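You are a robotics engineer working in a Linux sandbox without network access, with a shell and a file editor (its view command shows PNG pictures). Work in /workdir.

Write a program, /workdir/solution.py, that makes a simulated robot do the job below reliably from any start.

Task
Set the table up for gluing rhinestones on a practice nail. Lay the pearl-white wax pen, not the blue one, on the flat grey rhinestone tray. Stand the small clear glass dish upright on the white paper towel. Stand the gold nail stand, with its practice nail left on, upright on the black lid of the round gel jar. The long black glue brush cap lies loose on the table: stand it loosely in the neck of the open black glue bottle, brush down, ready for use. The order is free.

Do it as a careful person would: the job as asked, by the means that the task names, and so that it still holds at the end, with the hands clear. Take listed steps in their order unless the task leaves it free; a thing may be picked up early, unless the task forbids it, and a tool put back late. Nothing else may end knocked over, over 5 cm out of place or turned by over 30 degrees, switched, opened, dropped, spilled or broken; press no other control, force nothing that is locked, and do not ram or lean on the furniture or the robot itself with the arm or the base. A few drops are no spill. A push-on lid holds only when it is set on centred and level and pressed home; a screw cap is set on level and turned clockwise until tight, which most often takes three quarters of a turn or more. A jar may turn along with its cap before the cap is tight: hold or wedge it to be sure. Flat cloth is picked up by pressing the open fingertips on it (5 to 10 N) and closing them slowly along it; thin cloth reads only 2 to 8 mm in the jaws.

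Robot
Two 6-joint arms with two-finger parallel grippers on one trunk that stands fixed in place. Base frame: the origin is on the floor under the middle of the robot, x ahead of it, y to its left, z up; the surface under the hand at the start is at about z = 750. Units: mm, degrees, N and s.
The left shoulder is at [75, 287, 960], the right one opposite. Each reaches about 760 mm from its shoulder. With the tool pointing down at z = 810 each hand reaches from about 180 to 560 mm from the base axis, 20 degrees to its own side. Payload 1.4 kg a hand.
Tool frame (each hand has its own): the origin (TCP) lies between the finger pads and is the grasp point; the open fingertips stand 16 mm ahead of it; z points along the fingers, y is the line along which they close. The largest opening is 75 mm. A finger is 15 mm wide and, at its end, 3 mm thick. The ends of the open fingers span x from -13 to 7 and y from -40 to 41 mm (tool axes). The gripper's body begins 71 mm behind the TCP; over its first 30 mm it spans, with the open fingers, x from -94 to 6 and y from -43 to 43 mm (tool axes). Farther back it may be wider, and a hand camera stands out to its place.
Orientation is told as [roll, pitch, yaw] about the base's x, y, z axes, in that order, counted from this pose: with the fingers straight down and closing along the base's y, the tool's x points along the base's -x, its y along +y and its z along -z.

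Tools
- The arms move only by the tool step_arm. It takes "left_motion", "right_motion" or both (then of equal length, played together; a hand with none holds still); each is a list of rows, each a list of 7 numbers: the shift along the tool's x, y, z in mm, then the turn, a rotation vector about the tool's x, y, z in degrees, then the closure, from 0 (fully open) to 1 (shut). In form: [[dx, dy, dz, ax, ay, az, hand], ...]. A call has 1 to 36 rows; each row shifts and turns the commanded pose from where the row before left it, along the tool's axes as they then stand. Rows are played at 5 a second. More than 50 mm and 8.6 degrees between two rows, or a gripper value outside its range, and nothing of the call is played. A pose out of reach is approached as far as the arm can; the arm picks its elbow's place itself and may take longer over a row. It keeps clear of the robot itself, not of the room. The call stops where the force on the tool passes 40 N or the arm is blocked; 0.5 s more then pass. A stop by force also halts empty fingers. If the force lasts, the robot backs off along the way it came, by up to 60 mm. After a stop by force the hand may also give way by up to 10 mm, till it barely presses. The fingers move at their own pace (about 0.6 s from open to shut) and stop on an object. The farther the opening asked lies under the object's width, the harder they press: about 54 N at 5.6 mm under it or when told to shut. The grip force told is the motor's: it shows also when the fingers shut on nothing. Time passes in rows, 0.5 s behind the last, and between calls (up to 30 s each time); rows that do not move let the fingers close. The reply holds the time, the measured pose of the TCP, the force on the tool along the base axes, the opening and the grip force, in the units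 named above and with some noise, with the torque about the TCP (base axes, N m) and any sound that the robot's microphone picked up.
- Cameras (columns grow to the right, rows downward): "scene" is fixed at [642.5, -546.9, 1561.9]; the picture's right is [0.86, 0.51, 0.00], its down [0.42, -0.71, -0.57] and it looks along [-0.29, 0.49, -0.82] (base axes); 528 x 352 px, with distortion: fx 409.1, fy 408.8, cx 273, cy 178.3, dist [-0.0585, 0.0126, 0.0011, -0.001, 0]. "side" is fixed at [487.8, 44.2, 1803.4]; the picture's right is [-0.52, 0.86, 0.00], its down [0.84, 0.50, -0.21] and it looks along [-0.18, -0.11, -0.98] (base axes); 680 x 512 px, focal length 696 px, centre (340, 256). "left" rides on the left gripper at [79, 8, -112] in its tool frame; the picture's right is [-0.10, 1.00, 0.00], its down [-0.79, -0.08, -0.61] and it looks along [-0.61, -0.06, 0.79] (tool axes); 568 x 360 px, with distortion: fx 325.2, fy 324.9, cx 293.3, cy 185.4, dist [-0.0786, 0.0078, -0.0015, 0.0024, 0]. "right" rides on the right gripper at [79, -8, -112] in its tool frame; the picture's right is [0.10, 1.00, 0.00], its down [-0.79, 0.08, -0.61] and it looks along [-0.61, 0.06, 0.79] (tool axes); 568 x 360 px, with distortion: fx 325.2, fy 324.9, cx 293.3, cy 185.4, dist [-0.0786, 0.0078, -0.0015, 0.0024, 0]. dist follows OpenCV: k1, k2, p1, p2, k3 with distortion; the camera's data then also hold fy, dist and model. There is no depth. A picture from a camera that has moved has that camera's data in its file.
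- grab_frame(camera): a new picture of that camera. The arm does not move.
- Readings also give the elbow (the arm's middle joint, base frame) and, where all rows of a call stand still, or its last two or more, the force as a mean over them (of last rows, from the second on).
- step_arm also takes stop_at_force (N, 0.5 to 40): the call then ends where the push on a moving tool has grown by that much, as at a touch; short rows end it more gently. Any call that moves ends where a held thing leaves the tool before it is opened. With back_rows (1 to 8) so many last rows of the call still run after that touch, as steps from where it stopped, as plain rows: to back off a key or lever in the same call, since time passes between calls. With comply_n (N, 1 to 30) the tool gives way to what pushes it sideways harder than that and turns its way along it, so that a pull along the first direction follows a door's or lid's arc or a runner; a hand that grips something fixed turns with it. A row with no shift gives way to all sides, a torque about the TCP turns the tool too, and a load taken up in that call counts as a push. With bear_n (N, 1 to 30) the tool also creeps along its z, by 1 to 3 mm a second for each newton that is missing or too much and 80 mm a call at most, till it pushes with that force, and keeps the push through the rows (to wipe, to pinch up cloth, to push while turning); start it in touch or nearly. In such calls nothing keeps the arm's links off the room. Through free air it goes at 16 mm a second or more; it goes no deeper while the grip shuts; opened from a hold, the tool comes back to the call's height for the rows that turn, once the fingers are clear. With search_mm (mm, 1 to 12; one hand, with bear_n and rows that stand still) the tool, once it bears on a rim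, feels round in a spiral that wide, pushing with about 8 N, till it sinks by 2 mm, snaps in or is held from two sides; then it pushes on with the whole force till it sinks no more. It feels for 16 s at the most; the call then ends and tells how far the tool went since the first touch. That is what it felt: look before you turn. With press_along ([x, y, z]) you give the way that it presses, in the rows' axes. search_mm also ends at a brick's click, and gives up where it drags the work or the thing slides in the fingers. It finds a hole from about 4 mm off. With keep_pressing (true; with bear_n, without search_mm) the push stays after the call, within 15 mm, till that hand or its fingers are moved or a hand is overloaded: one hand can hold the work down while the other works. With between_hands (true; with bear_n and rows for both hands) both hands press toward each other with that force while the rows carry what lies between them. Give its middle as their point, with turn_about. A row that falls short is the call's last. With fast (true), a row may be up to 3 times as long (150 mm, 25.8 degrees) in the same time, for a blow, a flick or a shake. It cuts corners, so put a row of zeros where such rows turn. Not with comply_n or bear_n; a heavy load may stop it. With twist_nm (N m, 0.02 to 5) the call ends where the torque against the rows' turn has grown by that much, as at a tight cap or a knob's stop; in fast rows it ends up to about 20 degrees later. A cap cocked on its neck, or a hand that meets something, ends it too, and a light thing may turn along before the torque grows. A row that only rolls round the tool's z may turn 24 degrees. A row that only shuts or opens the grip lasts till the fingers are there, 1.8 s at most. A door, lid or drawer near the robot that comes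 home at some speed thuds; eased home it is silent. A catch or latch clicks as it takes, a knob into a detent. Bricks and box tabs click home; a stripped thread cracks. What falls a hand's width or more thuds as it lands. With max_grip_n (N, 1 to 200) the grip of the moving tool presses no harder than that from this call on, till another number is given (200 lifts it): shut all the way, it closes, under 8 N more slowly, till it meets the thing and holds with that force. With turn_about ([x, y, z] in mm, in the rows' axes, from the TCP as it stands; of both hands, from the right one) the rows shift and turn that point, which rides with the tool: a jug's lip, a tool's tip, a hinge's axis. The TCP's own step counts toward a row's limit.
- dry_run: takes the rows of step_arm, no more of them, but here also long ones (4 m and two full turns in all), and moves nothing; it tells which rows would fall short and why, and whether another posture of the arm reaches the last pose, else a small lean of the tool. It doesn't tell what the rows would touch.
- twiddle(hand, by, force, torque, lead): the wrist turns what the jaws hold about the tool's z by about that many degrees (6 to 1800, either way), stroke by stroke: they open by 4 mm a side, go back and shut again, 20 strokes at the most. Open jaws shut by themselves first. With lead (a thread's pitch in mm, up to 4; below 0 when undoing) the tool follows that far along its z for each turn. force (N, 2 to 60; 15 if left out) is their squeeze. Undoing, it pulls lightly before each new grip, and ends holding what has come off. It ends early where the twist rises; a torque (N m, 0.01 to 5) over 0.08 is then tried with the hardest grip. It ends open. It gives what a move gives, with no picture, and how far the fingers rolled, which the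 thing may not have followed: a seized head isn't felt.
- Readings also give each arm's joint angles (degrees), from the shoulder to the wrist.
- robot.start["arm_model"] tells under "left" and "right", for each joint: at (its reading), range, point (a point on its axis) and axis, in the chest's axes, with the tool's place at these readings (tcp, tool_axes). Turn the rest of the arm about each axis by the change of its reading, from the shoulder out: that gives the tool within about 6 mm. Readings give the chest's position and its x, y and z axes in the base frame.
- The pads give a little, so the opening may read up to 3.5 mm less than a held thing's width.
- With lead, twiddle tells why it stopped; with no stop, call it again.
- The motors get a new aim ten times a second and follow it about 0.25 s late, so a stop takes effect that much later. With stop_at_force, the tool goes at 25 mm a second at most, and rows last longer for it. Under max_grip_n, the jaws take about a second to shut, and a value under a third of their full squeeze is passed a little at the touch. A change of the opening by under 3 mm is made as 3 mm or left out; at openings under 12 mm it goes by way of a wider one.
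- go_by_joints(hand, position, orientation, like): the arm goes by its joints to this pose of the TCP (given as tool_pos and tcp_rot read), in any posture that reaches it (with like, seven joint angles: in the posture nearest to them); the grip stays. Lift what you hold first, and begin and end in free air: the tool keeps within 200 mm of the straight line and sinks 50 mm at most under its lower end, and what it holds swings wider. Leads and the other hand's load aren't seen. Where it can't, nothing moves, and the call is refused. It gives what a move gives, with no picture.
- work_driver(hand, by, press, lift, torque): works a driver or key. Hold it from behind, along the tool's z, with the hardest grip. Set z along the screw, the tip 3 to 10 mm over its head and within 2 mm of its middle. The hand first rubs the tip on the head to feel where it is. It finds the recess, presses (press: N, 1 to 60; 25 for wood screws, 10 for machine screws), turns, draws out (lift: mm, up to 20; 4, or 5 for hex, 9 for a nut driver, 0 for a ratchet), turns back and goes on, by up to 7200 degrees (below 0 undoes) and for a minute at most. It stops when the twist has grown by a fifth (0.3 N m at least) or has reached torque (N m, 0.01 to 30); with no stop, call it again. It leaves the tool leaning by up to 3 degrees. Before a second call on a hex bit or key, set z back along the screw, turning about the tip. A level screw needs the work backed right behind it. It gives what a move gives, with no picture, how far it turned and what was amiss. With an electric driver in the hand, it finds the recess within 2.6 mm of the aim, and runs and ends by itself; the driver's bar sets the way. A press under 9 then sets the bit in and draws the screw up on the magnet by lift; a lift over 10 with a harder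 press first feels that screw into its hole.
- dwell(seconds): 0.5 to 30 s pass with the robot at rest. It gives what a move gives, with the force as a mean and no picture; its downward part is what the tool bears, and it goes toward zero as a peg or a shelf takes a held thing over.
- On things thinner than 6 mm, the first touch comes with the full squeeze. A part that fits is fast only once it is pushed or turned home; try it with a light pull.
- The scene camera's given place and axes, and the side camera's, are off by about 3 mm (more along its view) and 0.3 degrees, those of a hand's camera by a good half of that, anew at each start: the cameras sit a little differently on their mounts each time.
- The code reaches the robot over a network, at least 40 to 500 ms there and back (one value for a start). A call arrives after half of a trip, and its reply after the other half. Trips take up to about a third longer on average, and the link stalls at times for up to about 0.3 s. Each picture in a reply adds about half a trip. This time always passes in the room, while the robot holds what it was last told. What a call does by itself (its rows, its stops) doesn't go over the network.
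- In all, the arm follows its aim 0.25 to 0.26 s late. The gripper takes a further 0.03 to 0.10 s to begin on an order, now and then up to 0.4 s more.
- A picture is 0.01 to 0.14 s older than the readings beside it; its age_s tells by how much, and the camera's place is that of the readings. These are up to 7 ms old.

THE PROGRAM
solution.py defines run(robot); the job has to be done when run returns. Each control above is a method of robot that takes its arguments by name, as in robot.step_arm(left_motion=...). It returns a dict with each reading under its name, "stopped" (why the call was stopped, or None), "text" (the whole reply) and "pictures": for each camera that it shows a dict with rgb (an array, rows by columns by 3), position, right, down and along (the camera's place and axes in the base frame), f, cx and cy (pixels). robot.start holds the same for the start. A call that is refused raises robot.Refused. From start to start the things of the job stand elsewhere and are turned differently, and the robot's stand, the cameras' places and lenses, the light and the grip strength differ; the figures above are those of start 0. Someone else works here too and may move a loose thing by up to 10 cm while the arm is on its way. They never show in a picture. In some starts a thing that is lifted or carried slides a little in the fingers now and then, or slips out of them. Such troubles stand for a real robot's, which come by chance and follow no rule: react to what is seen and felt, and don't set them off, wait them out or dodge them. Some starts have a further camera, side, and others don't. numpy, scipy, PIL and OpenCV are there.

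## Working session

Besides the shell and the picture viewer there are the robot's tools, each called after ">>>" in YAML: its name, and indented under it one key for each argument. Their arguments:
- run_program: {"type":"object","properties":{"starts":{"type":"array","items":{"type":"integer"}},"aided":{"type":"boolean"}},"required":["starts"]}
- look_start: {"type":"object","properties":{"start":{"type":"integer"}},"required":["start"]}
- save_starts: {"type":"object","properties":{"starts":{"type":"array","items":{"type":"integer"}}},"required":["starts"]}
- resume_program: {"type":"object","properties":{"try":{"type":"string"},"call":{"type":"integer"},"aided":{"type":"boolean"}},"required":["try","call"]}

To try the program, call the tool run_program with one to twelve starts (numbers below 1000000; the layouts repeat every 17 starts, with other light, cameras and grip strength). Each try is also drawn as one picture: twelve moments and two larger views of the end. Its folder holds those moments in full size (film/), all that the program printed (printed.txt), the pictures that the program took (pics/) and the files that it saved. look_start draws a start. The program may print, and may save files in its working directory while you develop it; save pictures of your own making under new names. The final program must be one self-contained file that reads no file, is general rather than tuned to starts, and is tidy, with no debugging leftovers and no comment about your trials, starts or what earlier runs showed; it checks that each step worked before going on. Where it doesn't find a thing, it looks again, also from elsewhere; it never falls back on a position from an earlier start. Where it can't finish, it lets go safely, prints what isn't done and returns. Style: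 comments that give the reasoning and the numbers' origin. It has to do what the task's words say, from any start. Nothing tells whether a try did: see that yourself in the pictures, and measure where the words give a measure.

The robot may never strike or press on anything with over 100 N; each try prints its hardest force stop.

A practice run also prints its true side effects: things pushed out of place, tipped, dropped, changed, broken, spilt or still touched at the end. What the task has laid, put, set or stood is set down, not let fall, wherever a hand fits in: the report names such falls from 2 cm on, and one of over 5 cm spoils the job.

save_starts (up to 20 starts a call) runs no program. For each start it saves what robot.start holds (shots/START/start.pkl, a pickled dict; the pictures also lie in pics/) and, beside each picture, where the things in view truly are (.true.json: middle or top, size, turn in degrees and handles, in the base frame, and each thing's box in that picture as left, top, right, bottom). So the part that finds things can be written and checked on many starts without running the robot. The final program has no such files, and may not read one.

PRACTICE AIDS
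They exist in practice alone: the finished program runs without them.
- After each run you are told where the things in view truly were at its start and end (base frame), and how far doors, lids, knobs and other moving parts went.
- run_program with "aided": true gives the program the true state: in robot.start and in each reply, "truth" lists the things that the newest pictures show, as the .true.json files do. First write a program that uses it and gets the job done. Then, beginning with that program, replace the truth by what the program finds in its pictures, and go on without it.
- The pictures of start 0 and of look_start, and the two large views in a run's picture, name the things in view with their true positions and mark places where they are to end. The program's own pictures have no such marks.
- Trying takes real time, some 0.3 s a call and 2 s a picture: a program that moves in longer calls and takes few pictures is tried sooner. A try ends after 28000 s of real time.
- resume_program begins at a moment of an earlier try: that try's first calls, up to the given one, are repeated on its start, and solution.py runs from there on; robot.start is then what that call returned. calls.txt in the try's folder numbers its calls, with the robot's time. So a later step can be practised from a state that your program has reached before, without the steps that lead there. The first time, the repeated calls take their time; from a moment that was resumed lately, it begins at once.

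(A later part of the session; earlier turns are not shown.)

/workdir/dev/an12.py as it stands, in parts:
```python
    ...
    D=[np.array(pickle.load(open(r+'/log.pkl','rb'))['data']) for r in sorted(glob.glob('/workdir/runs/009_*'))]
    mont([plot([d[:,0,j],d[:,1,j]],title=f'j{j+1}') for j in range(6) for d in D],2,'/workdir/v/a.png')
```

>>> run_program:
  starts: [2011,2012,2013,2014,2015,2016,2017,2018,2019,2020]

```text
start 2011: the program ran to its end; ended at 977 s after 583 calls; force stops 0; side effects: none; picture: runs/022_start2011/film.png
truly, at the start (base frame, mm): pearl wax pen middle [476.0, 117.0, 755.0], turned 168.0 degrees; rhinestone tray middle [430.0, 220.0, 754.0], turned 90.0 degrees; dappen dish middle [447.0, 313.0, 764.0], turned -17.0 degrees; paper towel middle [569.0, 210.0, 751.0], its own corners [[606.0, 281.0, 750.0], [606.0, 281.0, 751.0], [641.0, 177.0, 751.0], [641.0, 177.0, 750.0]], 53% lying open; gold nail stand middle [500.0, -270.0, 768.0], turned 90.0 degrees; gel jar lid middle [546.0, -134.0, 789.0], turned 90.0 degrees; glue brush cap middle [467.0, 30.0, 759.0], turned 90.0 degrees; nail glue bottle middle [387.0, 2.0, 778.0], turned -88.0 degrees; nail drill handpiece middle [365.0, 297.0, 766.0], turned 90.0 degrees; primer brush cap middle [433.0, -175.0, 787.0], turned 98.0 degrees; handpiece cradle middle [365.0, 300.0, 761.0], turned 90.0 degrees; cotton swab middle [386.0, -179.0, 752.0], turned -168.0 degrees; primer bottle middle [433.0, -175.0, 774.0], turned 98.0 degrees; liner brush middle [474.0, -119.0, 755.0], turned 23.0 degrees; blue wax pen middle [433.0, -194.0, 756.0], turned -173.0 degrees; sanding band middle [365.0, 381.0, 766.0], turned to -0.0 degrees (shut 0.0, open 360.0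)
truly, at the end (base frame, mm): pearl wax pen middle [431.0, 222.0, 763.0], turned 90.0 degrees; rhinestone tray middle [431.0, 220.0, 754.0], turned 90.0 degrees; dappen dish middle [566.0, 208.0, 765.0], turned 31.0 degrees; paper towel middle [569.0, 210.0, 751.0], its own corners [[606.0, 281.0, 750.0], [606.0, 281.0, 751.0], [641.0, 177.0, 751.0], [641.0, 177.0, 750.0]], 54% lying open; gold nail stand middle [550.0, -133.0, 813.0], turned 75.0 degrees; gel jar lid middle [546.0, -134.0, 789.0], turned 90.0 degrees; glue brush cap middle [387.0, 3.0, 810.0], turned 8.0 degrees; nail glue bottle middle [387.0, 3.0, 778.0], turned -89.0 degrees; direction slider middle [403.0, -390.0, 825.0], slid to 0.0 (shut 0.0, open 14.0); nail drill handpiece middle [365.0, 297.0, 766.0], turned 90.0 degrees; sanding band middle [365.0, 381.0, 766.0], turned to -0.0 degrees (shut 0.0, open 360.0); handpiece cradle middle [365.0, 300.0, 761.0], turned 90.0 degrees; drill power switch middle [443.0, -382.0, 822.0], turned to -13.0 degrees (shut -13.0, open 13.0); speed dial middle [442.0, -441.0, 826.0], turned to 0.0 degrees (shut 0.0, open 270.0); nail drill control box middle [425.0, -420.0, 785.0], turned 90.0 degrees; cherry brush cap middle [465.0, 435.0, 789.0], turned 76.0 degrees
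truly, parts that move: sanding band turns from 0 (shut) to 360 (open) degrees: -0 at the start, -0 to -0 on the way, -0 at the end; direction slider slides from 0 (shut) to 14 (open) mm: 0 at the start, 0 to 0 on the way, 0 at the end; drill power switch turns from -13 (shut) to 13 (open) degrees: -13 at the start, -13 to -13 on the way, -13 at the end; speed dial turns from 0 (shut) to 270 (open) degrees: 0 at the start, 0 to 0 on the way, 0 at the end; rhinestone box lid turns from 0 (shut) to 115 (open) degrees: -0 at the start, -0 to -0 on the way, -0 at the end
Done: the dish is on the towel.
Done: the pen is on the tray.
Done: the stand is on the jar.
Done: the cap is on the bottle.

start 2012: the program ran to its end; ended at 1127 s after 596 calls; force stops 0; side effects: none; picture: runs/022_start2012/film.png
truly, at the start (base frame, mm): pearl wax pen middle [336.0, 24.0, 755.0], turned 103.0 degrees; rhinestone tray middle [380.0, 170.0, 754.0], turned 90.0 degrees; dappen dish middle [436.0, 280.0, 764.0], turned 129.0 degrees; paper towel middle [519.0, 161.0, 751.0], its own corners [[556.0, 231.0, 750.0], [556.0, 231.0, 751.0], [591.0, 127.0, 751.0], [591.0, 127.0, 750.0]], 53% lying open; gold nail stand middle [450.0, -320.0, 768.0], turned 90.0 degrees; gel jar lid middle [496.0, -184.0, 789.0], turned 90.0 degrees; glue brush cap middle [418.0, -20.0, 759.0], turned 90.0 degrees; nail glue bottle middle [406.0, -98.0, 778.0], turned -29.0 degrees; primer brush cap middle [383.0, -225.0, 787.0], turned 98.0 degrees; primer bottle middle [383.0, -225.0, 774.0], turned 98.0 degrees; cotton swab middle [336.0, -229.0, 752.0], turned -168.0 degrees; liner brush middle [424.0, -169.0, 755.0], turned 23.0 degrees; blue wax pen middle [383.0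, -244.0, 756.0], turned -173.0 degrees; nail drill handpiece middle [315.0, 247.0, 766.0], turned 90.0 degrees; handpiece cradle middle [315.0, 250.0, 761.0], turned 90.0 degrees; builder gel jar middle [496.0, -184.0, 770.0], turned 90.0 degrees
truly, at the end (base frame, mm): pearl wax pen middle [381.0, 173.0, 763.0], turned 90.0 degrees; rhinestone tray middle [380.0, 170.0, 754.0], turned 90.0 degrees; dappen dish middle [519.0, 159.0, 765.0], turned 163.0 degrees; paper towel middle [519.0, 161.0, 751.0], its own corners [[556.0, 231.0, 750.0], [556.0, 231.0, 751.0], [591.0, 127.0, 751.0], [591.0, 127.0, 750.0]], 53% lying open; gold nail stand middle [499.0, -185.0, 813.0], turned 75.0 degrees; gel jar lid middle [496.0, -184.0, 789.0], turned 90.0 degrees; glue brush cap middle [408.0, -100.0, 810.0], turned 78.0 degrees; nail glue bottle middle [408.0, -100.0, 778.0], turned -29.0 degrees; sanding band middle [315.0, 331.0, 766.0], turned to -0.0 degrees (shut 0.0, open 360.0); direction slider middle [353.0, -440.0, 825.0], slid to 0.0 (shut 0.0, open 14.0); nail drill handpiece middle [315.0, 247.0, 766.0], turned 90.0 degrees; handpiece cradle middle [315.0, 250.0, 761.0], turned 90.0 degrees; drill power switch middle [394.0, -432.0, 822.0], turned to -13.0 degrees (shut -13.0, open 13.0); cherry brush cap middle [415.0, 385.0, 789.0], turned 76.0 degrees; primer brush cap middle [383.0, -225.0, 787.0], turned 98.0 degrees; cotton swab middle [336.0, -229.0, 752.0], turned -168.0 degrees
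truly, parts that move: sanding band turns from 0 (shut) to 360 (open) degrees: -0 at the start, -0 to -0 on the way, -0 at the end; direction slider slides from 0 (shut) to 14 (open) mm: 0 at the start, 0 to 0 on the way, 0 at the end; drill power switch turns from -13 (shut) to 13 (open) degrees: -13 at the start, -13 to -13 on the way, -13 at the end; speed dial turns from 0 (shut) to 270 (open) degrees: 0 at the start, 0 to 0 on the way, 0 at the end; rhinestone box lid turns from 0 (shut) to 115 (open) degrees: -0 at the start, -0 to -0 on the way, -0 at the end
Done: the dish is on the towel.
Done: the pen is on the tray.
Done: the stand is on the jar.
Done: the cap is on the bottle.

start 2013: the program ran to its end; ended at 1183 s after 606 calls; force stops 0; side effects: none; picture: runs/022_start2013/film.png
truly, at the start (base frame, mm): pearl wax pen middle [431.0, 60.0, 755.0], turned 176.0 degrees; rhinestone tray middle [394.0, 132.0, 754.0], turned 92.0 degrees; dappen dish middle [313.0, 375.0, 764.0], turned 92.0 degrees; paper towel middle [519.0, 161.0, 751.0], its own corners [[556.0, 231.0, 750.0], [556.0, 231.0, 751.0], [591.0, 127.0, 751.0], [591.0, 127.0, 750.0]], 53% lying open; gold nail stand middle [450.0, -320.0, 768.0], turned 90.0 degrees; gel jar lid middle [496.0, -184.0, 789.0], turned 90.0 degrees; glue brush cap middle [418.0, -20.0, 759.0], turned 90.0 degrees; nail glue bottle middle [391.0, -69.0, 778.0], turned -78.0 degrees; nail drill handpiece middle [315.0, 247.0, 766.0], turned 90.0 degrees; handpiece cradle middle [315.0, 250.0, 761.0], turned 90.0 degrees; primer brush cap middle [383.0, -225.0, 787.0], turned 98.0 degrees; sanding band middle [315.0, 331.0, 766.0], turned to -0.0 degrees (shut 0.0, open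 360.0); cotton swab middle [336.0, -229.0, 752.0], turned -168.0 degrees; primer bottle middle [383.0, -225.0, 774.0], turned 98.0 degrees; liner brush middle [424.0, -169.0, 755.0], turned 23.0 degrees; blue wax pen middle [383.0, -244.0, 756.0], turned -173.0 degrees
truly, at the end (base frame, mm): pearl wax pen middle [393.0, 135.0, 763.0], turned 92.0 degrees; rhinestone tray middle [394.0, 132.0, 754.0], turned 92.0 degrees; dappen dish middle [520.0, 157.0, 765.0], turned 49.0 degrees; paper towel middle [519.0, 161.0, 751.0], its own corners [[556.0, 231.0, 750.0], [556.0, 231.0, 751.0], [591.0, 127.0, 751.0], [591.0, 127.0, 750.0]], 53% lying open; gold nail stand middle [498.0, -183.0, 813.0], turned 75.0 degrees; gel jar lid middle [496.0, -184.0, 789.0], turned 90.0 degrees; glue brush cap middle [391.0, -70.0, 810.0], turned 80.0 degrees; nail glue bottle middle [391.0, -70.0, 778.0], turned -78.0 degrees; sanding band middle [315.0, 331.0, 766.0], turned to -0.0 degrees (shut 0.0, open 360.0); direction slider middle [353.0, -440.0, 825.0], slid to 0.0 (shut 0.0, open 14.0); nail drill handpiece middle [315.0, 247.0, 766.0], turned 90.0 degrees; drill power switch middle [394.0, -432.0, 822.0], turned to -13.0 degrees (shut -13.0, open 13.0); handpiece cradle middle [315.0, 250.0, 761.0], turned 90.0 degrees; cherry brush cap middle [415.0, 385.0, 789.0], turned 76.0 degrees; primer brush cap middle [383.0, -225.0, 787.0], turned 98.0 degrees; cotton swab middle [336.0, -229.0, 752.0], turned -168.0 degrees
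truly, parts that move: sanding band turns from 0 (shut) to 360 (open) degrees: -0 at the start, -0 to -0 on the way, -0 at the end; direction slider slides from 0 (shut) to 14 (open) mm: 0 at the start, 0 to 0 on the way, 0 at the end; drill power switch turns from -13 (shut) to 13 (open) degrees: -13 at the start, -13 to -13 on the way, -13 at the end; speed dial turns from 0 (shut) to 270 (open) degrees: 0 at the start, 0 to 0 on the way, 0 at the end; rhinestone box lid turns from 0 (shut) to 115 (open) degrees: -0 at the start, -0 to -0 on the way, -0 at the end
Done: the dish is on the towel.
Done: the pen is on the tray.
Done: the stand is on the jar.
Done: the cap is on the bottle.

start 2014: the program ran to its end; ended at 1471 s after 697 calls; force stops 0; side effects: none; picture: runs/022_start2014/film.png
truly, at the start (base frame, mm): pearl wax pen middle [306.0, -109.0, 755.0], turned -90.0 degrees; rhinestone tray middle [383.0, 144.0, 754.0], turned -96.0 degrees; dappen dish middle [305.0, 316.0, 764.0], turned -81.0 degrees; paper towel middle [519.0, 111.0, 751.0], its own corners [[556.0, 181.0, 750.0], [556.0, 181.0, 751.0], [591.0, 77.0, 751.0], [591.0, 77.0, 750.0]], 53% lying open; gold nail stand middle [450.0, -370.0, 768.0], turned 90.0 degrees; gel jar lid middle [496.0, -234.0, 789.0], turned 90.0 degrees; glue brush cap middle [418.0, -70.0, 759.0], turned 90.0 degrees; nail glue bottle middle [427.0, -141.0, 778.0], turned -72.0 degrees; primer brush cap middle [383.0, -275.0, 787.0], turned 98.0 degrees; nail drill handpiece middle [315.0, 197.0, 766.0], turned 90.0 degrees; primer bottle middle [383.0, -275.0, 774.0], turned 98.0 degrees; cotton swab middle [336.0, -279.0, 752.0], turned -168.0 degrees; handpiece cradle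 middle [315.0, 200.0, 761.0], turned 90.0 degrees; liner brush middle [424.0, -219.0, 755.0], turned 23.0 degrees; blue wax pen middle [383.0, -294.0, 756.0], turned -173.0 degrees; sanding band middle [315.0, 281.0, 766.0], turned to -0.0 degrees (shut 0.0, open 360.0)
truly, at the end (base frame, mm): pearl wax pen middle [384.0, 142.0, 763.0], turned -80.0 degrees; rhinestone tray middle [384.0, 144.0, 754.0], turned -96.0 degrees; dappen dish middle [518.0, 107.0, 765.0], turned -92.0 degrees; paper towel middle [519.0, 110.0, 751.0], its own corners [[556.0, 181.0, 750.0], [556.0, 181.0, 751.0], [591.0, 77.0, 751.0], [591.0, 77.0, 750.0]], 53% lying open; gold nail stand middle [498.0, -234.0, 813.0], turned 144.0 degrees; gel jar lid middle [496.0, -234.0, 789.0], turned 90.0 degrees; glue brush cap middle [430.0, -143.0, 810.0], turned 77.0 degrees; nail glue bottle middle [430.0, -143.0, 778.0], turned -72.0 degrees; sanding band middle [315.0, 281.0, 766.0], turned to -0.0 degrees (shut 0.0, open 360.0); primer brush cap middle [383.0, -275.0, 787.0], turned 98.0 degrees; cherry brush cap middle [415.0, 335.0, 789.0], turned 76.0 degrees; cotton swab middle [336.0, -279.0, 752.0], turned -168.0 degrees; direction slider middle [353.0, -490.0, 825.0], slid to 0.0 (shut 0.0, open 14.0); primer bottle middle [383.0, -275.0, 774.0], turned 98.0 degrees; rose brush cap middle [423.0, 385.0, 789.0], turned 84.0 degrees; blue wax pen middle [383.0, -294.0, 756.0], turned -173.0 degrees
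truly, parts that move: sanding band turns from 0 (shut) to 360 (open) degrees: -0 at the start, -0 to -0 on the way, -0 at the end; direction slider slides from 0 (shut) to 14 (open) mm: 0 at the start, 0 to 0 on the way, 0 at the end; drill power switch turns from -13 (shut) to 13 (open) degrees: -13 at the start, -13 to -13 on the way, -13 at the end; speed dial turns from 0 (shut) to 270 (open) degrees: 0 at the start, 0 to 0 on the way, 0 at the end; rhinestone box lid turns from 0 (shut) to 115 (open) degrees: -0 at the start, -0 to -0 on the way, -0 at the end; remover pump slides from 0 (shut) to 12 (open) mm: -0 at the start, -0 to -0 on the way, -0 at the end; clamp lamp switch turns from -13 (shut) to 13 (open) degrees: 13 at the start, 13 to 13 on the way, 13 at the end
Setback: the right arm was stopped: stopped in row 12 (right hand): the held thing left the tool; the commanded pose is now the measured one.
Done: the dish is on the towel.
Done: the pen is on the tray.
Done: the stand is on the jar.
Done: the cap is on the bottle.

start 2015: the program ran to its end; ended at 1119 s after 603 calls; force stops 0; side effects: none; picture: runs/022_start2015/film.png
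truly, at the start (base frame, mm): pearl wax pen middle [242.0, -17.0, 755.0], turned 102.0 degrees; rhinestone tray middle [324.0, 107.0, 754.0], turned 177.0 degrees; dappen dish middle [300.0, 444.0, 764.0], turned -110.0 degrees; paper towel middle [469.0, 210.0, 751.0], its own corners [[506.0, 281.0, 750.0], [506.0, 281.0, 751.0], [541.0, 177.0, 751.0], [541.0, 177.0, 750.0]], 53% lying open; gold nail stand middle [400.0, -270.0, 768.0], turned 90.0 degrees; gel jar lid middle [446.0, -134.0, 789.0], turned 90.0 degrees; glue brush cap middle [367.0, 30.0, 759.0], turned 90.0 degrees; nail glue bottle middle [455.0, -24.0, 778.0], turned -126.0 degrees; primer brush cap middle [333.0, -175.0, 787.0], turned 98.0 degrees; nail drill handpiece middle [265.0, 297.0, 766.0], turned 90.0 degrees; handpiece cradle middle [265.0, 300.0, 761.0], turned 90.0 degrees; primer bottle middle [333.0, -175.0, 774.0], turned 98.0 degrees; liner brush middle [374.0, -119.0, 755.0], turned 23.0 degrees; cotton swab middle [286.0, -179.0, 752.0], turned -168.0 degrees; large blue rhinestone middle [307.0, 95.0, 755.0], turned 76.0 degrees; blue wax pen middle [333.0, -194.0, 756.0], turned -173.0 degrees
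truly, at the end (base frame, mm): pearl wax pen middle [323.0, 105.0, 763.0], turned 177.0 degrees; rhinestone tray middle [324.0, 107.0, 754.0], turned 177.0 degrees; dappen dish middle [470.0, 209.0, 765.0], turned -121.0 degrees; paper towel middle [469.0, 210.0, 751.0], its own corners [[506.0, 281.0, 750.0], [506.0, 281.0, 751.0], [541.0, 177.0, 751.0], [541.0, 177.0, 750.0]], 53% lying open; gold nail stand middle [445.0, -133.0, 813.0], turned -120.0 degrees; gel jar lid middle [446.0, -134.0, 789.0], turned 90.0 degrees; glue brush cap middle [454.0, -23.0, 810.0], turned 114.0 degrees; nail glue bottle middle [454.0, -23.0, 778.0], turned -126.0 degrees; direction slider middle [303.0, -390.0, 825.0], slid to 0.0 (shut 0.0, open 14.0); drill power switch middle [343.0, -382.0, 822.0], turned to -13.0 degrees (shut -13.0, open 13.0); speed dial middle [342.0, -441.0, 826.0], turned to 0.0 degrees (shut 0.0, open 270.0); nail drill handpiece middle [265.0, 297.0, 766.0], turned 90.0 degrees; sanding band middle [265.0, 381.0, 766.0], turned to -0.0 degrees (shut 0.0, open 360.0); handpiece cradle middle [265.0, 300.0, 761.0], turned 90.0 degrees; nail drill control box middle [325.0, -420.0, 785.0], turned 90.0 degrees; cherry brush cap middle [365.0, 435.0, 789.0], turned 76.0 degrees
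truly, parts that move: sanding band turns from 0 (shut) to 360 (open) degrees: -0 at the start, -0 to -0 on the way, -0 at the end; direction slider slides from 0 (shut) to 14 (open) mm: 0 at the start, 0 to 0 on the way, 0 at the end; drill power switch turns from -13 (shut) to 13 (open) degrees: -13 at the start, -13 to -13 on the way, -13 at the end; speed dial turns from 0 (shut) to 270 (open) degrees: 0 at the start, 0 to 0 on the way, 0 at the end; rhinestone box lid turns from 0 (shut) to 115 (open) degrees: -0 at the start, -0 to -0 on the way, -0 at the end
Done: the dish is on the towel.
Done: the pen is on the tray.
Done: the stand is on the jar.
Done: the cap is on the bottle.

start 2016: the program ran to its end; ended at 1070 s after 596 calls; force stops 0; side effects: none; picture: runs/022_start2016/film.png
truly, at the start (base frame, mm): pearl wax pen middle [342.0, -89.0, 755.0], turned -12.0 degrees; rhinestone tray middle [376.0, 110.0, 754.0], turned 162.0 degrees; dappen dish middle [344.0, 399.0, 764.0], turned -7.0 degrees; paper towel middle [519.0, 160.0, 751.0], its own corners [[556.0, 231.0, 750.0], [556.0, 231.0, 751.0], [591.0, 127.0, 751.0], [591.0, 127.0, 750.0]], 53% lying open; gold nail stand middle [450.0, -320.0, 768.0], turned 90.0 degrees; gel jar lid middle [496.0, -184.0, 789.0], turned 90.0 degrees; glue brush cap middle [417.0, -20.0, 759.0], turned 90.0 degrees; nail glue bottle middle [477.0, -102.0, 778.0], turned 55.0 degrees; primer brush cap middle [383.0, -225.0, 787.0], turned 98.0 degrees; nail drill handpiece middle [315.0, 247.0, 766.0], turned 90.0 degrees; handpiece cradle middle [315.0, 250.0, 761.0], turned 90.0 degrees; primer bottle middle [383.0, -225.0, 774.0], turned 98.0 degrees; cotton swab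 middle [336.0, -229.0, 752.0], turned -168.0 degrees; liner brush middle [424.0, -169.0, 755.0], turned 23.0 degrees; blue wax pen middle [383.0, -244.0, 756.0], turned -173.0 degrees; sanding band middle [315.0, 331.0, 766.0], turned to -0.0 degrees (shut 0.0, open 360.0)
truly, at the end (base frame, mm): pearl wax pen middle [382.0, 108.0, 763.0], turned -3.0 degrees; rhinestone tray middle [377.0, 110.0, 754.0], turned 162.0 degrees; dappen dish middle [519.0, 159.0, 765.0], turned -17.0 degrees; paper towel middle [519.0, 160.0, 751.0], its own corners [[556.0, 231.0, 750.0], [556.0, 231.0, 751.0], [591.0, 127.0, 751.0], [591.0, 127.0, 750.0]], 54% lying open; gold nail stand middle [499.0, -185.0, 813.0], turned 75.0 degrees; gel jar lid middle [496.0, -185.0, 789.0], turned 90.0 degrees; glue brush cap middle [477.0, -103.0, 810.0], turned 52.0 degrees; nail glue bottle middle [477.0, -103.0, 778.0], turned 55.0 degrees; direction slider middle [353.0, -440.0, 825.0], slid to 0.0 (shut 0.0, open 14.0); sanding band middle [315.0, 331.0, 766.0], turned to -0.0 degrees (shut 0.0, open 360.0); nail drill handpiece middle [315.0, 247.0, 766.0], turned 90.0 degrees; drill power switch middle [393.0, -432.0, 822.0], turned to -13.0 degrees (shut -13.0, open 13.0); handpiece cradle middle [315.0, 250.0, 761.0], turned 90.0 degrees; cherry brush cap middle [415.0, 385.0, 789.0], turned 76.0 degrees; primer brush cap middle [383.0, -225.0, 787.0], turned 98.0 degrees; cotton swab middle [336.0, -229.0, 752.0], turned -168.0 degrees
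truly, parts that move: sanding band turns from 0 (shut) to 360 (open) degrees: -0 at the start, -0 to -0 on the way, -0 at the end; direction slider slides from 0 (shut) to 14 (open) mm: 0 at the start, 0 to 0 on the way, 0 at the end; drill power switch turns from -13 (shut) to 13 (open) degrees: -13 at the start, -13 to -13 on the way, -13 at the end; speed dial turns from 0 (shut) to 270 (open) degrees: 0 at the start, 0 to 0 on the way, 0 at the end; rhinestone box lid turns from 0 (shut) to 115 (open) degrees: -0 at the start, -0 to -0 on the way, -0 at the end
Done: the dish is on the towel.
Done: the pen is on the tray.
Done: the stand is on the jar.
Done: the cap is on the bottle.

start 2017: the program ran to its end; ended at 1647 s after 1029 calls; force stops 0; side effects: glue bottle was pushed out of place; picture: runs/022_start2017/film.png
truly, at the start (base frame, mm): pearl wax pen middle [385.0, -17.0, 755.0], turned 8.0 degrees; rhinestone tray middle [448.0, 139.0, 754.0], turned 106.0 degrees; dappen dish middle [471.0, 227.0, 764.0], turned 87.0 degrees; paper towel middle [569.0, 111.0, 751.0], its own corners [[606.0, 181.0, 750.0], [606.0, 181.0, 751.0], [641.0, 77.0, 751.0], [641.0, 77.0, 750.0]], 53% lying open; gold nail stand middle [500.0, -370.0, 768.0], turned 90.0 degrees; gel jar lid middle [546.0, -234.0, 789.0], turned 90.0 degrees; glue brush cap middle [468.0, -70.0, 759.0], turned 90.0 degrees; nail glue bottle middle [511.0, -141.0, 778.0], turned -145.0 degrees; primer brush cap middle [433.0, -275.0, 787.0], turned 98.0 degrees; nail drill handpiece middle [365.0, 197.0, 766.0], turned 90.0 degrees; cotton swab middle [386.0, -279.0, 752.0], turned -168.0 degrees; primer bottle middle [433.0, -275.0, 774.0], turned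 98.0 degrees; handpiece cradle middle [365.0, 200.0, 761.0], turned 90.0 degrees; liner brush middle [474.0, -219.0, 755.0], turned 23.0 degrees; blue wax pen middle [433.0, -294.0, 756.0], turned -173.0 degrees; sanding band middle [365.0, 281.0, 766.0], turned to -0.0 degrees (shut 0.0, open 360.0)
truly, at the end (base frame, mm): pearl wax pen middle [449.0, 138.0, 763.0], turned -59.0 degrees; rhinestone tray middle [448.0, 139.0, 754.0], turned 106.0 degrees; dappen dish middle [569.0, 108.0, 765.0], turned 9.0 degrees; paper towel middle [569.0, 111.0, 751.0], its own corners [[606.0, 181.0, 750.0], [606.0, 181.0, 751.0], [641.0, 77.0, 751.0], [641.0, 77.0, 750.0]], 53% lying open; gold nail stand middle [555.0, -235.0, 813.0], turned 75.0 degrees; gel jar lid middle [551.0, -237.0, 789.0], turned 93.0 degrees; glue brush cap middle [465.0, -152.0, 759.0], turned 31.0 degrees; nail glue bottle middle [558.0, -194.0, 778.0], turned -144.0 degrees; sanding band middle [365.0, 281.0, 766.0], turned to -0.0 degrees (shut 0.0, open 360.0); primer brush cap middle [433.0, -275.0, 787.0], turned 98.0 degrees; cotton swab middle [386.0, -279.0, 752.0], turned -168.0 degrees; direction slider middle [403.0, -490.0, 825.0], slid to 0.0 (shut 0.0, open 14.0); nail drill handpiece middle [365.0, 197.0, 766.0], turned 90.0 degrees; handpiece cradle middle [365.0, 200.0, 761.0], turned 90.0 degrees; cherry brush cap middle [465.0, 335.0, 789.0], turned 76.0 degrees; primer bottle middle [433.0, -275.0, 774.0], turned 98.0 degrees
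truly, parts that move: sanding band turns from 0 (shut) to 360 (open) degrees: -0 at the start, -0 to -0 on the way, -0 at the end; direction slider slides from 0 (shut) to 14 (open) mm: 0 at the start, 0 to 0 on the way, 0 at the end; drill power switch turns from -13 (shut) to 13 (open) degrees: -13 at the start, -13 to -13 on the way, -13 at the end; clamp lamp switch turns from -13 (shut) to 13 (open) degrees: 13 at the start, 13 to 13 on the way, 13 at the end; speed dial turns from 0 (shut) to 270 (open) degrees: 0 at the start, 0 to 0 on the way, 0 at the end; rhinestone box lid turns from 0 (shut) to 115 (open) degrees: -0 at the start, -0 to -0 on the way, -0 at the end
Setback: the other hand can't get a view of the bottle's neck.
Setback: the other hand can't get a view of the bottle's neck.
Setback: the other hand can't get a view of the bottle's neck.
Setback: the other hand can't get a view of the bottle's neck.
Setback: the other hand can't get a view of the bottle's neck.
Done: the dish is on the towel.
Done: the pen is on the tray.
Done: the stand is on the jar.
Not done: the cap isn't seen on the bottle.

start 2018: the program ran to its end; ended at 1037 s after 627 calls; force stops 0; side effects: none; picture: runs/022_start2018/film.png
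truly, at the start (base frame, mm): pearl wax pen middle [388.0, 47.0, 755.0], turned 155.0 degrees; rhinestone tray middle [399.0, 157.0, 754.0], turned -95.0 degrees; dappen dish middle [423.0, 295.0, 764.0], turned -64.0 degrees; paper towel middle [519.0, 161.0, 751.0], its own corners [[556.0, 231.0, 750.0], [556.0, 231.0, 751.0], [591.0, 127.0, 751.0], [591.0, 127.0, 750.0]], 53% lying open; gold nail stand middle [450.0, -320.0, 768.0], turned 90.0 degrees; gel jar lid middle [496.0, -184.0, 789.0], turned 90.0 degrees; glue brush cap middle [418.0, -20.0, 759.0], turned 90.0 degrees; nail glue bottle middle [418.0, -75.0, 778.0], turned 98.0 degrees; primer brush cap middle [383.0, -225.0, 787.0], turned 98.0 degrees; nail drill handpiece middle [315.0, 247.0, 766.0], turned 90.0 degrees; primer bottle middle [383.0, -225.0, 774.0], turned 98.0 degrees; cotton swab middle [336.0, -229.0, 752.0], turned -168.0 degrees; handpiece cradle middle [315.0, 250.0, 761.0], turned 90.0 degrees; liner brush middle [424.0, -169.0, 755.0], turned 23.0 degrees; blue wax pen middle [383.0, -244.0, 756.0], turned -173.0 degrees; sanding band middle [315.0, 331.0, 766.0], turned to -0.0 degrees (shut 0.0, open 360.0)
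truly, at the end (base frame, mm): pearl wax pen middle [398.0, 161.0, 763.0], turned 86.0 degrees; rhinestone tray middle [399.0, 157.0, 754.0], turned -95.0 degrees; dappen dish middle [517.0, 160.0, 765.0], turned -152.0 degrees; paper towel middle [519.0, 161.0, 751.0], its own corners [[556.0, 231.0, 750.0], [556.0, 231.0, 751.0], [591.0, 127.0, 751.0], [591.0, 127.0, 750.0]], 53% lying open; gold nail stand middle [499.0, -185.0, 813.0], turned 75.0 degrees; gel jar lid middle [496.0, -185.0, 789.0], turned 90.0 degrees; glue brush cap middle [418.0, -75.0, 810.0], turned 64.0 degrees; nail glue bottle middle [418.0, -75.0, 778.0], turned 98.0 degrees; sanding band middle [315.0, 331.0, 766.0], turned to -0.0 degrees (shut 0.0, open 360.0); direction slider middle [353.0, -440.0, 825.0], slid to 0.0 (shut 0.0, open 14.0); nail drill handpiece middle [315.0, 247.0, 766.0], turned 90.0 degrees; handpiece cradle middle [315.0, 250.0, 761.0], turned 90.0 degrees; drill power switch middle [394.0, -432.0, 822.0], turned to -13.0 degrees (shut -13.0, open 13.0); cherry brush cap middle [415.0, 385.0, 789.0], turned 76.0 degrees; primer brush cap middle [383.0, -225.0, 787.0], turned 98.0 degrees; cotton swab middle [336.0, -229.0, 752.0], turned -168.0 degrees
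truly, parts that move: sanding band turns from 0 (shut) to 360 (open) degrees: -0 at the start, -0 to -0 on the way, -0 at the end; direction slider slides from 0 (shut) to 14 (open) mm: 0 at the start, 0 to 0 on the way, 0 at the end; drill power switch turns from -13 (shut) to 13 (open) degrees: -13 at the start, -13 to -13 on the way, -13 at the end; speed dial turns from 0 (shut) to 270 (open) degrees: 0 at the start, 0 to 0 on the way, 0 at the end; rhinestone box lid turns from 0 (shut) to 115 (open) degrees: -0 at the start, -0 to -0 on the way, -0 at the end
Done: the dish is on the towel.
Done: the pen is on the tray.
Done: the stand is on the jar.
Done: the cap is on the bottle.

start 2019: the program ran to its end; ended at 1051 s after 562 calls; force stops 0; side effects: none; picture: runs/022_start2019/film.png
truly, at the start (base frame, mm): pearl wax pen middle [348.0, 71.0, 755.0], turned -175.0 degrees; rhinestone tray middle [380.0, 170.0, 754.0], turned 90.0 degrees; dappen dish middle [422.0, 319.0, 764.0], turned -80.0 degrees; paper towel middle [519.0, 161.0, 751.0], its own corners [[556.0, 231.0, 750.0], [556.0, 231.0, 751.0], [591.0, 127.0, 751.0], [591.0, 127.0, 750.0]], 53% lying open; gold nail stand middle [450.0, -320.0, 768.0], turned 90.0 degrees; gel jar lid middle [496.0, -184.0, 789.0], turned 90.0 degrees; glue brush cap middle [418.0, -20.0, 759.0], turned 90.0 degrees; nail glue bottle middle [482.0, -92.0, 778.0], turned 17.0 degrees; primer brush cap middle [383.0, -225.0, 787.0], turned 98.0 degrees; primer bottle middle [383.0, -225.0, 774.0], turned 98.0 degrees; cotton swab middle [336.0, -229.0, 752.0], turned -168.0 degrees; nail drill handpiece middle [315.0, 247.0, 766.0], turned 90.0 degrees; liner brush middle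 [424.0, -169.0, 755.0], turned 23.0 degrees; blue wax pen middle [383.0, -244.0, 756.0], turned -173.0 degrees; handpiece cradle middle [315.0, 250.0, 761.0], turned 90.0 degrees; builder gel jar middle [496.0, -184.0, 770.0], turned 90.0 degrees
truly, at the end (base frame, mm): pearl wax pen middle [379.0, 174.0, 763.0], turned 90.0 degrees; rhinestone tray middle [380.0, 170.0, 754.0], turned 90.0 degrees; dappen dish middle [517.0, 157.0, 765.0], turned 65.0 degrees; paper towel middle [519.0, 160.0, 751.0], its own corners [[556.0, 231.0, 750.0], [556.0, 231.0, 751.0], [591.0, 127.0, 751.0], [591.0, 127.0, 750.0]], 53% lying open; gold nail stand middle [499.0, -185.0, 813.0], turned 75.0 degrees; gel jar lid middle [496.0, -184.0, 789.0], turned 90.0 degrees; glue brush cap middle [481.0, -90.0, 810.0], turned 32.0 degrees; nail glue bottle middle [481.0, -90.0, 778.0], turned 17.0 degrees; direction slider middle [353.0, -440.0, 825.0], slid to 0.0 (shut 0.0, open 14.0); sanding band middle [315.0, 331.0, 766.0], turned to -0.0 degrees (shut 0.0, open 360.0); drill power switch middle [394.0, -432.0, 822.0], turned to -13.0 degrees (shut -13.0, open 13.0); nail drill handpiece middle [315.0, 247.0, 766.0], turned 90.0 degrees; handpiece cradle middle [315.0, 250.0, 761.0], turned 90.0 degrees; primer brush cap middle [383.0, -225.0, 787.0], turned 98.0 degrees; cherry brush cap middle [415.0, 385.0, 789.0], turned 76.0 degrees; speed dial middle [392.0, -491.0, 826.0], turned to 0.0 degrees (shut 0.0, open 270.0)
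truly, parts that move: sanding band turns from 0 (shut) to 360 (open) degrees: -0 at the start, -0 to -0 on the way, -0 at the end; direction slider slides from 0 (shut) to 14 (open) mm: 0 at the start, 0 to 0 on the way, 0 at the end; drill power switch turns from -13 (shut) to 13 (open) degrees: -13 at the start, -13 to -13 on the way, -13 at the end; speed dial turns from 0 (shut) to 270 (open) degrees: 0 at the start, 0 to 0 on the way, 0 at the end; rhinestone box lid turns from 0 (shut) to 115 (open) degrees: -0 at the start, -0 to -0 on the way, -0 at the end
Done: the dish is on the towel.
Done: the pen is on the tray.
Done: the stand is on the jar.
Done: the cap is on the bottle.

start 2020: the program ran to its end; ended at 1101 s after 674 calls; force stops 0; side effects: none; picture: runs/022_start2020/film.png
truly, at the start (base frame, mm): pearl wax pen middle [310.0, 23.0, 755.0], turned 56.0 degrees; rhinestone tray middle [380.0, 170.0, 754.0], turned 90.0 degrees; dappen dish middle [396.0, 252.0, 764.0], turned 6.0 degrees; paper towel middle [519.0, 161.0, 751.0], its own corners [[556.0, 231.0, 750.0], [556.0, 231.0, 751.0], [591.0, 127.0, 751.0], [591.0, 127.0, 750.0]], 53% lying open; gold nail stand middle [450.0, -320.0, 768.0], turned 90.0 degrees; gel jar lid middle [496.0, -184.0, 789.0], turned 90.0 degrees; glue brush cap middle [418.0, -20.0, 759.0], turned 90.0 degrees; nail glue bottle middle [492.0, -72.0, 778.0], turned 63.0 degrees; primer brush cap middle [383.0, -225.0, 787.0], turned 98.0 degrees; primer bottle middle [383.0, -225.0, 774.0], turned 98.0 degrees; cotton swab middle [336.0, -229.0, 752.0], turned -168.0 degrees; liner brush middle [424.0, -169.0, 755.0], turned 23.0 degrees; blue wax pen middle [383.0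, -244.0, 756.0], turned -173.0 degrees; nail drill handpiece middle [315.0, 247.0, 766.0], turned 90.0 degrees; handpiece cradle middle [315.0, 250.0, 761.0], turned 90.0 degrees; practice nail middle [450.0, -320.0, 786.0], turned 90.0 degrees
truly, at the end (base frame, mm): pearl wax pen middle [379.0, 172.0, 763.0], turned 91.0 degrees; rhinestone tray middle [380.0, 170.0, 754.0], turned 90.0 degrees; dappen dish middle [517.0, 160.0, 765.0], turned 10.0 degrees; paper towel middle [519.0, 161.0, 751.0], its own corners [[556.0, 231.0, 750.0], [556.0, 231.0, 751.0], [591.0, 127.0, 751.0], [591.0, 127.0, 750.0]], 54% lying open; gold nail stand middle [499.0, -185.0, 813.0], turned 75.0 degrees; gel jar lid middle [496.0, -184.0, 789.0], turned 90.0 degrees; glue brush cap middle [491.0, -71.0, 810.0], turned 37.0 degrees; nail glue bottle middle [491.0, -71.0, 778.0], turned 62.0 degrees; direction slider middle [353.0, -440.0, 825.0], slid to 0.0 (shut 0.0, open 14.0); sanding band middle [315.0, 331.0, 766.0], turned to -0.0 degrees (shut 0.0, open 360.0); nail drill handpiece middle [315.0, 247.0, 766.0], turned 90.0 degrees; drill power switch middle [394.0, -432.0, 822.0], turned to -13.0 degrees (shut -13.0, open 13.0); handpiece cradle middle [315.0, 250.0, 761.0], turned 90.0 degrees; cherry brush cap middle [415.0, 385.0, 789.0], turned 76.0 degrees; primer brush cap middle [383.0, -225.0, 787.0], turned 98.0 degrees; cotton swab middle [336.0, -229.0, 752.0], turned -168.0 degrees
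truly, parts that move: sanding band turns from 0 (shut) to 360 (open) degrees: -0 at the start, -0 to -0 on the way, -0 at the end; direction slider slides from 0 (shut) to 14 (open) mm: 0 at the start, 0 to 0 on the way, 0 at the end; drill power switch turns from -13 (shut) to 13 (open) degrees: -13 at the start, -13 to -13 on the way, -13 at the end; speed dial turns from 0 (shut) to 270 (open) degrees: 0 at the start, 0 to 0 on the way, 0 at the end; rhinestone box lid turns from 0 (shut) to 115 (open) degrees: -0 at the start, -0 to -0 on the way, -0 at the end
Done: the dish is on the towel.
Done: the pen is on the tray.
Done: the stand is on the jar.
Done: the cap is on the bottle.
```

View /workdir/runs/022_start2017/film.png

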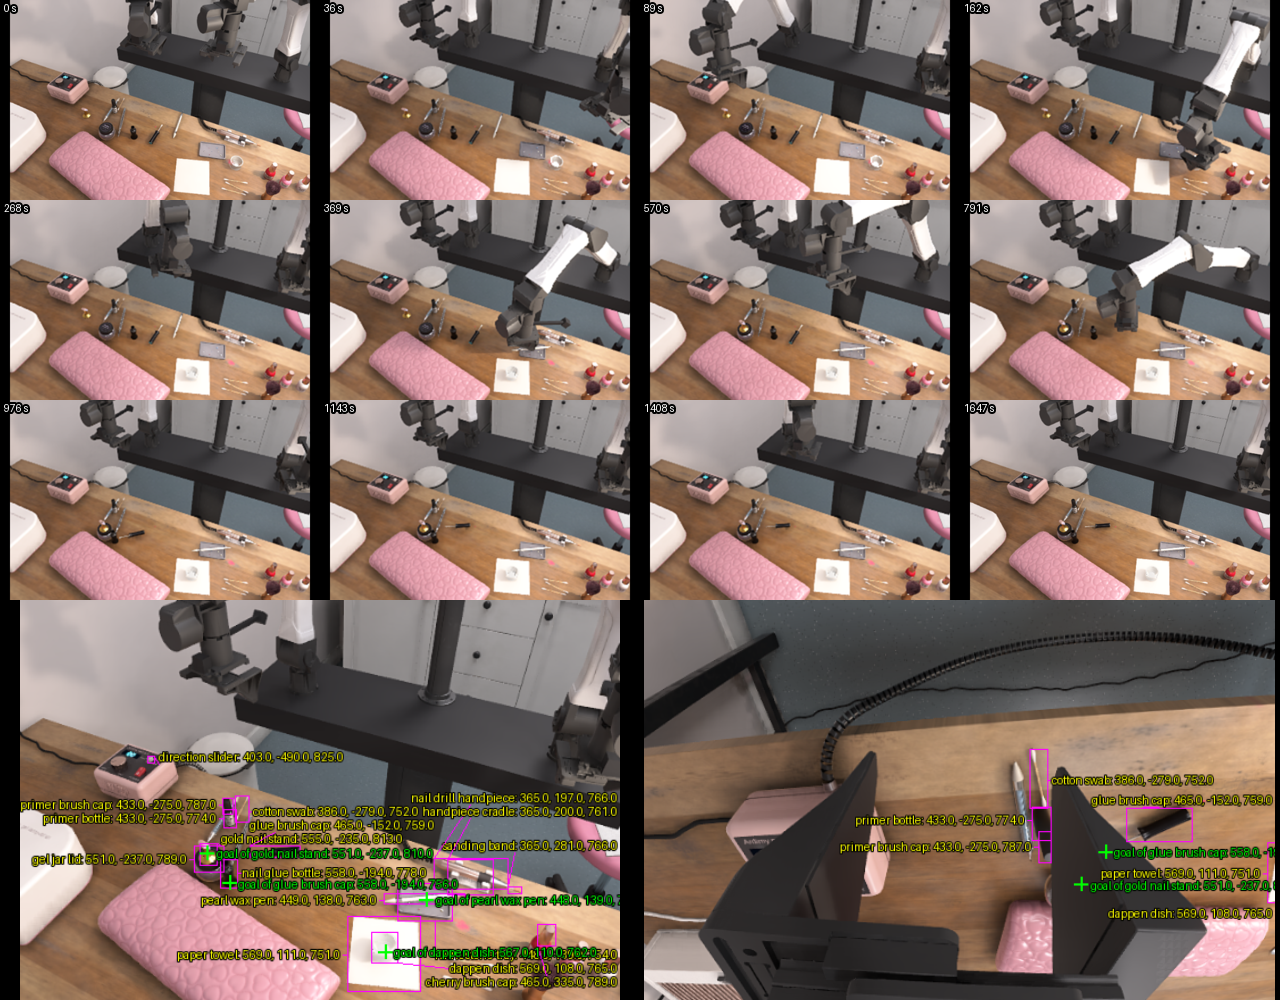

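```bash
cd /workdir; ls runs/022_start2017 runs/022_start2017/film; ls runs/022_start2017/pics | wc -l; head -c 1500 runs/022_start2017/calls.txt; cat dev/crop.py; cat dev/snaps.py
```

```text
runs/022_start2017:
calls.txt
film
film.png
pics
printed.txt
solution.py

runs/022_start2017/film:
00_0s.png
01_36s.png
02_89s.png
03_162s.png
04_268s.png
05_369s.png
06_570s.png
07_791s.png
08_976s.png
09_1143s.png
10_1408s.png
11_1647s.png
566
1 0.4 s grab_frame
2 2.4 s step_arm
3 2.5 s grab_frame
4 5.5 s step_arm
5 5.6 s grab_frame
6 8.2 s step_arm
7 8.3 s grab_frame
8 10.9 s step_arm
9 12.6 s step_arm
10 12.7 s grab_frame
11 16.8 s step_arm
12 16.9 s grab_frame
13 20.7 s step_arm
14 20.8 s grab_frame
15 24.9 s step_arm
16 25.0 s grab_frame
17 30.9 s step_arm
18 31.1 s grab_frame
19 36.2 s step_arm
20 36.2 s grab_frame
21 41.6 s step_arm
22 41.8 s grab_frame
23 46.9 s step_arm
24 47.0 s grab_frame
25 51.5 s step_arm
26 51.5 s grab_frame
27 55.1 s step_arm
28 56.8 s step_arm
29 56.8 s grab_frame
30 61.5 s step_arm
31 61.6 s grab_frame
32 66.1 s step_arm
33 66.2 s grab_frame
34 71.2 s step_arm
35 71.2 s grab_frame
36 77.8 s step_arm
37 77.9 s grab_frame
38 82.8 s step_arm
39 83.0 s grab_frame
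40 89.4 s step_arm
41 89.5 s grab_frame
42 95.4 s step_arm
43 95.5 s grab_frame
44 100.3 s step_arm
45 100.4 s grab_frame
46 104.6 s step_arm
47 135.6 s step_arm
48 136.8 s step_arm
49 138.0 s step_arm
50 144.1 s step_arm
51 145.3 s step_arm
52 146.3 s step_arm
53 146.4 s grab_frame
54 149.1 s step_arm
55 150.1 s step_arm
56 150.2 s grab_frame
57 152.7 s step_arm
58 154.1 s step_arm
59 155.6 s step_arm
60 157.0 s step_arm
61 158.0 s step_arm
62 159.2 s step_arm
63 160.2 s step_arm
64 160.3 s grab_frame
65 161.9 s step_arm
66 164.3 s step_arm
67 165.7 s step_arm
68 166.7 s step_arm
69 166.8 s grab_frame
70 169.6 s step_arm
71 177.7 s step_arm
72 182.9 s step_arm
73 184.1 s step_arm
74 185.1 s step_arm
75 185.2 s grab_frame
76 18# crop.py run thing size_mm i j ... : zoomed crops round a thing, raw and with overlay
exec(open('/workdir/dev/snaps.py').read().split("if __name__")[0])
ims=[]
for run in sys.argv[1].split(','):
    D=pickle.load(open(f'runs/{run}/log.pkl','rb'))
    for i in sys.argv[4:]:
        d=D['snaps'][int(i)]; v=toview(d); p=d['poses'][sys.argv[2]]
        for side,(here,w,load,hold) in d['arms'].items():
            if load==sys.argv[2]: p=here@hold
        c=v.project(p[:3,3]); s=np.linalg.norm(v.eye-p[:3,3])/v.lens[0,0]*380/float(sys.argv[3]); lo=c-190/s
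        im=bgr(cv2.warpAffine(v.rgb,np.array([[s,0,-lo[0]*s],[0,s,-lo[1]*s]]),(380,380),flags=cv2.INTER_CUBIC)); t=TH[sys.argv[2]]
        for col in t.colours:
            m=stencil(t.pieces,lambda q:(v.project(apply(p,q))-lo)*s,im.shape[:2],col)
            cv2.drawContours(im,cv2.findContours(m,cv2.RETR_LIST,cv2.CHAIN_APPROX_NONE)[0],-1,(0,255,0),1)
        cv2.putText(im,f"{run[-2:]} {i}",(4,14),0,0.5,(0,255,255)); ims.append(im)
mont(ims,4,'v/a.png')
# usage: snaps.py run cols scale i j k ... : pictures with model overlays
exec(open('/workdir/dev/load.py').read())
TH={t.name:t for t in make_things()}
def draw(d,models=True):
    v=toview(d); im=bgr(v.rgb)
    if models:
        P=dict(d['poses'])
        for side,(here,w,load,hold) in d['arms'].items():
            if load: P[load]=here@hold
        for n,t in TH.items():
            if P[n] is None or ((P[n][:3,3]-v.eye)@v.pose[:3,2])<20: continue
            for col in t.colours:
                m=stencil(t.pieces,lambda p:v.project(apply(P[n],p)),im.shape[:2],col)
                cv2.drawContours(im,cv2.findContours(m,cv2.RETR_LIST,cv2.CHAIN_APPROX_NONE)[0],-1,(0,255,0),1)
    return im
if __name__=='__main__':
    ims=[]
    for run in sys.argv[1].split(','):
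        D=pickle.load(open(f'runs/{run}/log.pkl','rb'))
        for i in sys.argv[4:]:
            if int(i)<len(D['snaps']):
                im=draw(D['snaps'][int(i)],not os.environ.get('RAW')); cv2.putText(im,f"{run[-3:]} {i}",(4,14),0,0.5,(0,255,255)); ims.append(im)
    mont(ims,int(sys.argv[2]),'v/a.png',float(sys.argv[3]))
```

```bash
cd /workdir; awk '$2>740 && $2<1000' runs/022_start2017/calls.txt | awk '{printf "%s:%s%s ", $1,$2,substr($4,1,1)}'; echo; ls runs/022_start2017/pics | grep png | sed -n 105,150p | tr '\n' ' '; cat runs/022_start2017/pics/$(ls runs/022_start2017/pics | grep json | sed -n 120p)
```

```text
418:740.2s 419:741.5s 420:742.5s 421:743.9s 422:746.4s 423:749.2s 424:750.3s 425:756.7s 426:758.0s 427:759.0s 428:759.1g 429:761.7s 430:762.7s 431:762.9g 432:765.2s 433:766.4s 434:767.7s 435:768.9s 436:770.1s 437:771.3s 438:772.5s 439:773.5s 440:774.7s 441:775.7s 442:775.8g 443:777.2s 444:779.4s 445:780.8s 446:782.4s 447:791.0s 448:798.8s 449:806.6s 450:811.8s 451:813.1s 452:813.2g 453:814.7s 454:822.9s 455:824.3s 456:825.5s 457:826.5s 458:826.6g 459:829.4s 460:830.8s 461:830.9g 462:831.0g 463:833.6s 464:833.7g 465:833.9g 466:836.2s 467:836.3g 468:836.5g 469:838.9s 470:839.0g 471:839.2g 472:841.4s 473:841.5g 474:841.7g 475:844.0s 476:845.4s 477:846.6s 478:847.8s 479:849.1s 480:850.3s 481:851.5s 482:852.8s 483:852.9g 484:853.0g 485:855.3s 486:856.5s 487:857.8s 488:857.9g 489:858.0g 490:860.6s 491:860.7g 492:860.9g 493:863.3s 494:863.4g 495:863.6g 496:866.1s 497:866.2g 498:866.3g 499:868.6s 500:868.7g 501:868.9g 502:871.4s 503:871.5g 504:871.6g 505:874.1s 506:874.2g 507:874.3g 508:876.7s 509:876.8g 510:877.0g 511:879.4s 512:879.5g 513:879.6g 514:882.0s 515:882.1g 516:882.3g 517:884.6s 518:884.7g 519:884.9g 520:887.0s 521:887.1g 522:887.3g 523:889.6s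 524:889.7g 525:889.9g 526:891.9s 527:892.0g 528:892.3g 529:894.5s 530:894.6g 531:894.8g 532:897.2s 533:898.5s 534:899.7s 535:900.9s 536:901.0g 537:901.2g 538:903.6s 539:903.7g 540:903.9g 541:906.1s 542:906.2g 543:906.3g 544:908.6s 545:908.7g 546:908.9g 547:911.0s 548:911.1g 549:911.2g 550:913.8s 551:913.9g 552:914.0g 553:916.3s 554:916.4g 555:916.6g 556:919.6s 557:919.7g 558:919.8g 559:922.9s 560:923.0g 561:923.1g 562:926.0s 563:926.1g 564:926.2g 565:929.0s 566:929.2g 567:929.4g 568:932.1s 569:932.3g 570:932.5g 571:934.3s 572:935.5s 573:936.7s 574:937.7s 575:939.1s 576:940.1s 577:941.5s 578:944.0s 579:945.2s 580:953.4s 581:955.2s 582:956.4s 583:957.4s 584:958.8s 585:960.2s 586:968.4s 587:969.8s 588:971.0s 589:972.0s 590:973.2s 591:974.7s 592:975.7s 593:975.8g 594:978.5s 595:979.5s 596:979.6g 597:982.4s 598:983.4s 599:983.5g 600:986.4s 601:987.4s 602:987.5g 603:992.2s 604:993.2s 605:993.3g 606:997.0s 607:998.0s 608:998.1g 
361_left.png 364_left.png 367_left.png 370_left.png 373_left.png 376_left.png 379_left.png 384_right.png 387_right.png 390_right.png 393_right.png 396_right.png 399_right.png 402_right.png 406_right.png 409_right.png 418_right.png 421_right.png 434_right.png 443_right.png 462_right.png 475_left.png 478_left.png 489_left.png 500_left.png 506_right.png 509_right.png 510_left.png 513_right.png 514_left.png 516_right.png 517_left.png 519_right.png 520_left.png 522_right.png 523_left.png 532_right.png 533_left.png 537_right.png 538_left.png 540_right.png 541_left.png 543_right.png 544_left.png 546_right.png 547_left.png {"position": [252.4, -376.3, 1038.0], "right": [0.4918, 0.8706, -0.0114], "down": [0.5556, -0.3037, 0.7739], "along": [0.6703, -0.387, -0.6331], "f": 325.2, "cx": 293.3, "cy": 185.4, "fy": 324.9, "dist": [-0.0786, 0.0078, -0.0015, 0.0024, 0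], "model": "radial", "age_s": 0.029}
```

```bash
cd /workdir; cat runs/022_start2017/printed.txt; cat > dev/pics.py <<'E'
# pics.py run cols scale name... : montage of a run's raw pictures
import sys,cv2,numpy as np,glob
run,cols,sc=sys.argv[1],int(sys.argv[2]),float(sys.argv[3]); ims=[]
for n in sys.argv[4:]:
    f=glob.glob(f'/workdir/runs/{run}/pics/{int(n):03d}_*.png')[0]; im=cv2.resize(cv2.imread(f),None,fx=sc,fy=sc,interpolation=cv2.INTER_AREA)
    cv2.putText(im,f.split('/')[-1][:-4],(4,14),0,0.5,(0,255,255)); ims.append(im)
while len(ims)%cols: ims.append(ims[0]*0)
cv2.imwrite('/workdir/v/a.png',np.vstack([np.hstack(ims[i:i+cols]) for i in range(0,len(ims),cols)]))
E
ls runs/022_start2017/pics | grep png | sed -n 124,200p | tr '\n' ' '
```

```text
Setback: the other hand can't get a view of the bottle's neck.
Setback: the other hand can't get a view of the bottle's neck.
Setback: the other hand can't get a view of the bottle's neck.
Setback: the other hand can't get a view of the bottle's neck.
Setback: the other hand can't get a view of the bottle's neck.
Done: the dish is on the towel.
Done: the pen is on the tray.
Done: the stand is on the jar.
Not done: the cap isn't seen on the bottle.
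443_right.png 462_right.png 475_left.png 478_left.png 489_left.png 500_left.png 506_right.png 509_right.png 510_left.png 513_right.png 514_left.png 516_right.png 517_left.png 519_right.png 520_left.png 522_right.png 523_left.png 532_right.png 533_left.png 537_right.png 538_left.png 540_right.png 541_left.png 543_right.png 544_left.png 546_right.png 547_left.png 549_right.png 550_left.png 552_right.png 553_left.png 555_right.png 556_left.png 558_right.png 559_left.png 562_right.png 563_left.png 565_right.png 566_left.png 568_right.png 569_left.png 571_right.png 572_left.png 574_right.png 575_left.png 577_right.png 578_left.png 580_right.png 581_left.png 586_right.png 587_left.png 589_right.png 590_left.png 592_right.png 593_left.png 595_right.png 596_left.png 598_right.png 599_left.png 601_right.png 602_left.png 604_right.png 605_left.png 607_right.png 608_left.png 610_right.png 611_left.png 614_right.png 615_left.png 617_right.png 618_left.png 620_right.png 621_left.png 645_left.png 648_left.png 651_left.png 654_left.png 
```

```bash
cd /workdir; python dev/pics.py 022_start2017 4 0.8 500 506 509 510 522 523 532 533 537 538 549 550 562 563 574 575
```

```text
(no output)
```

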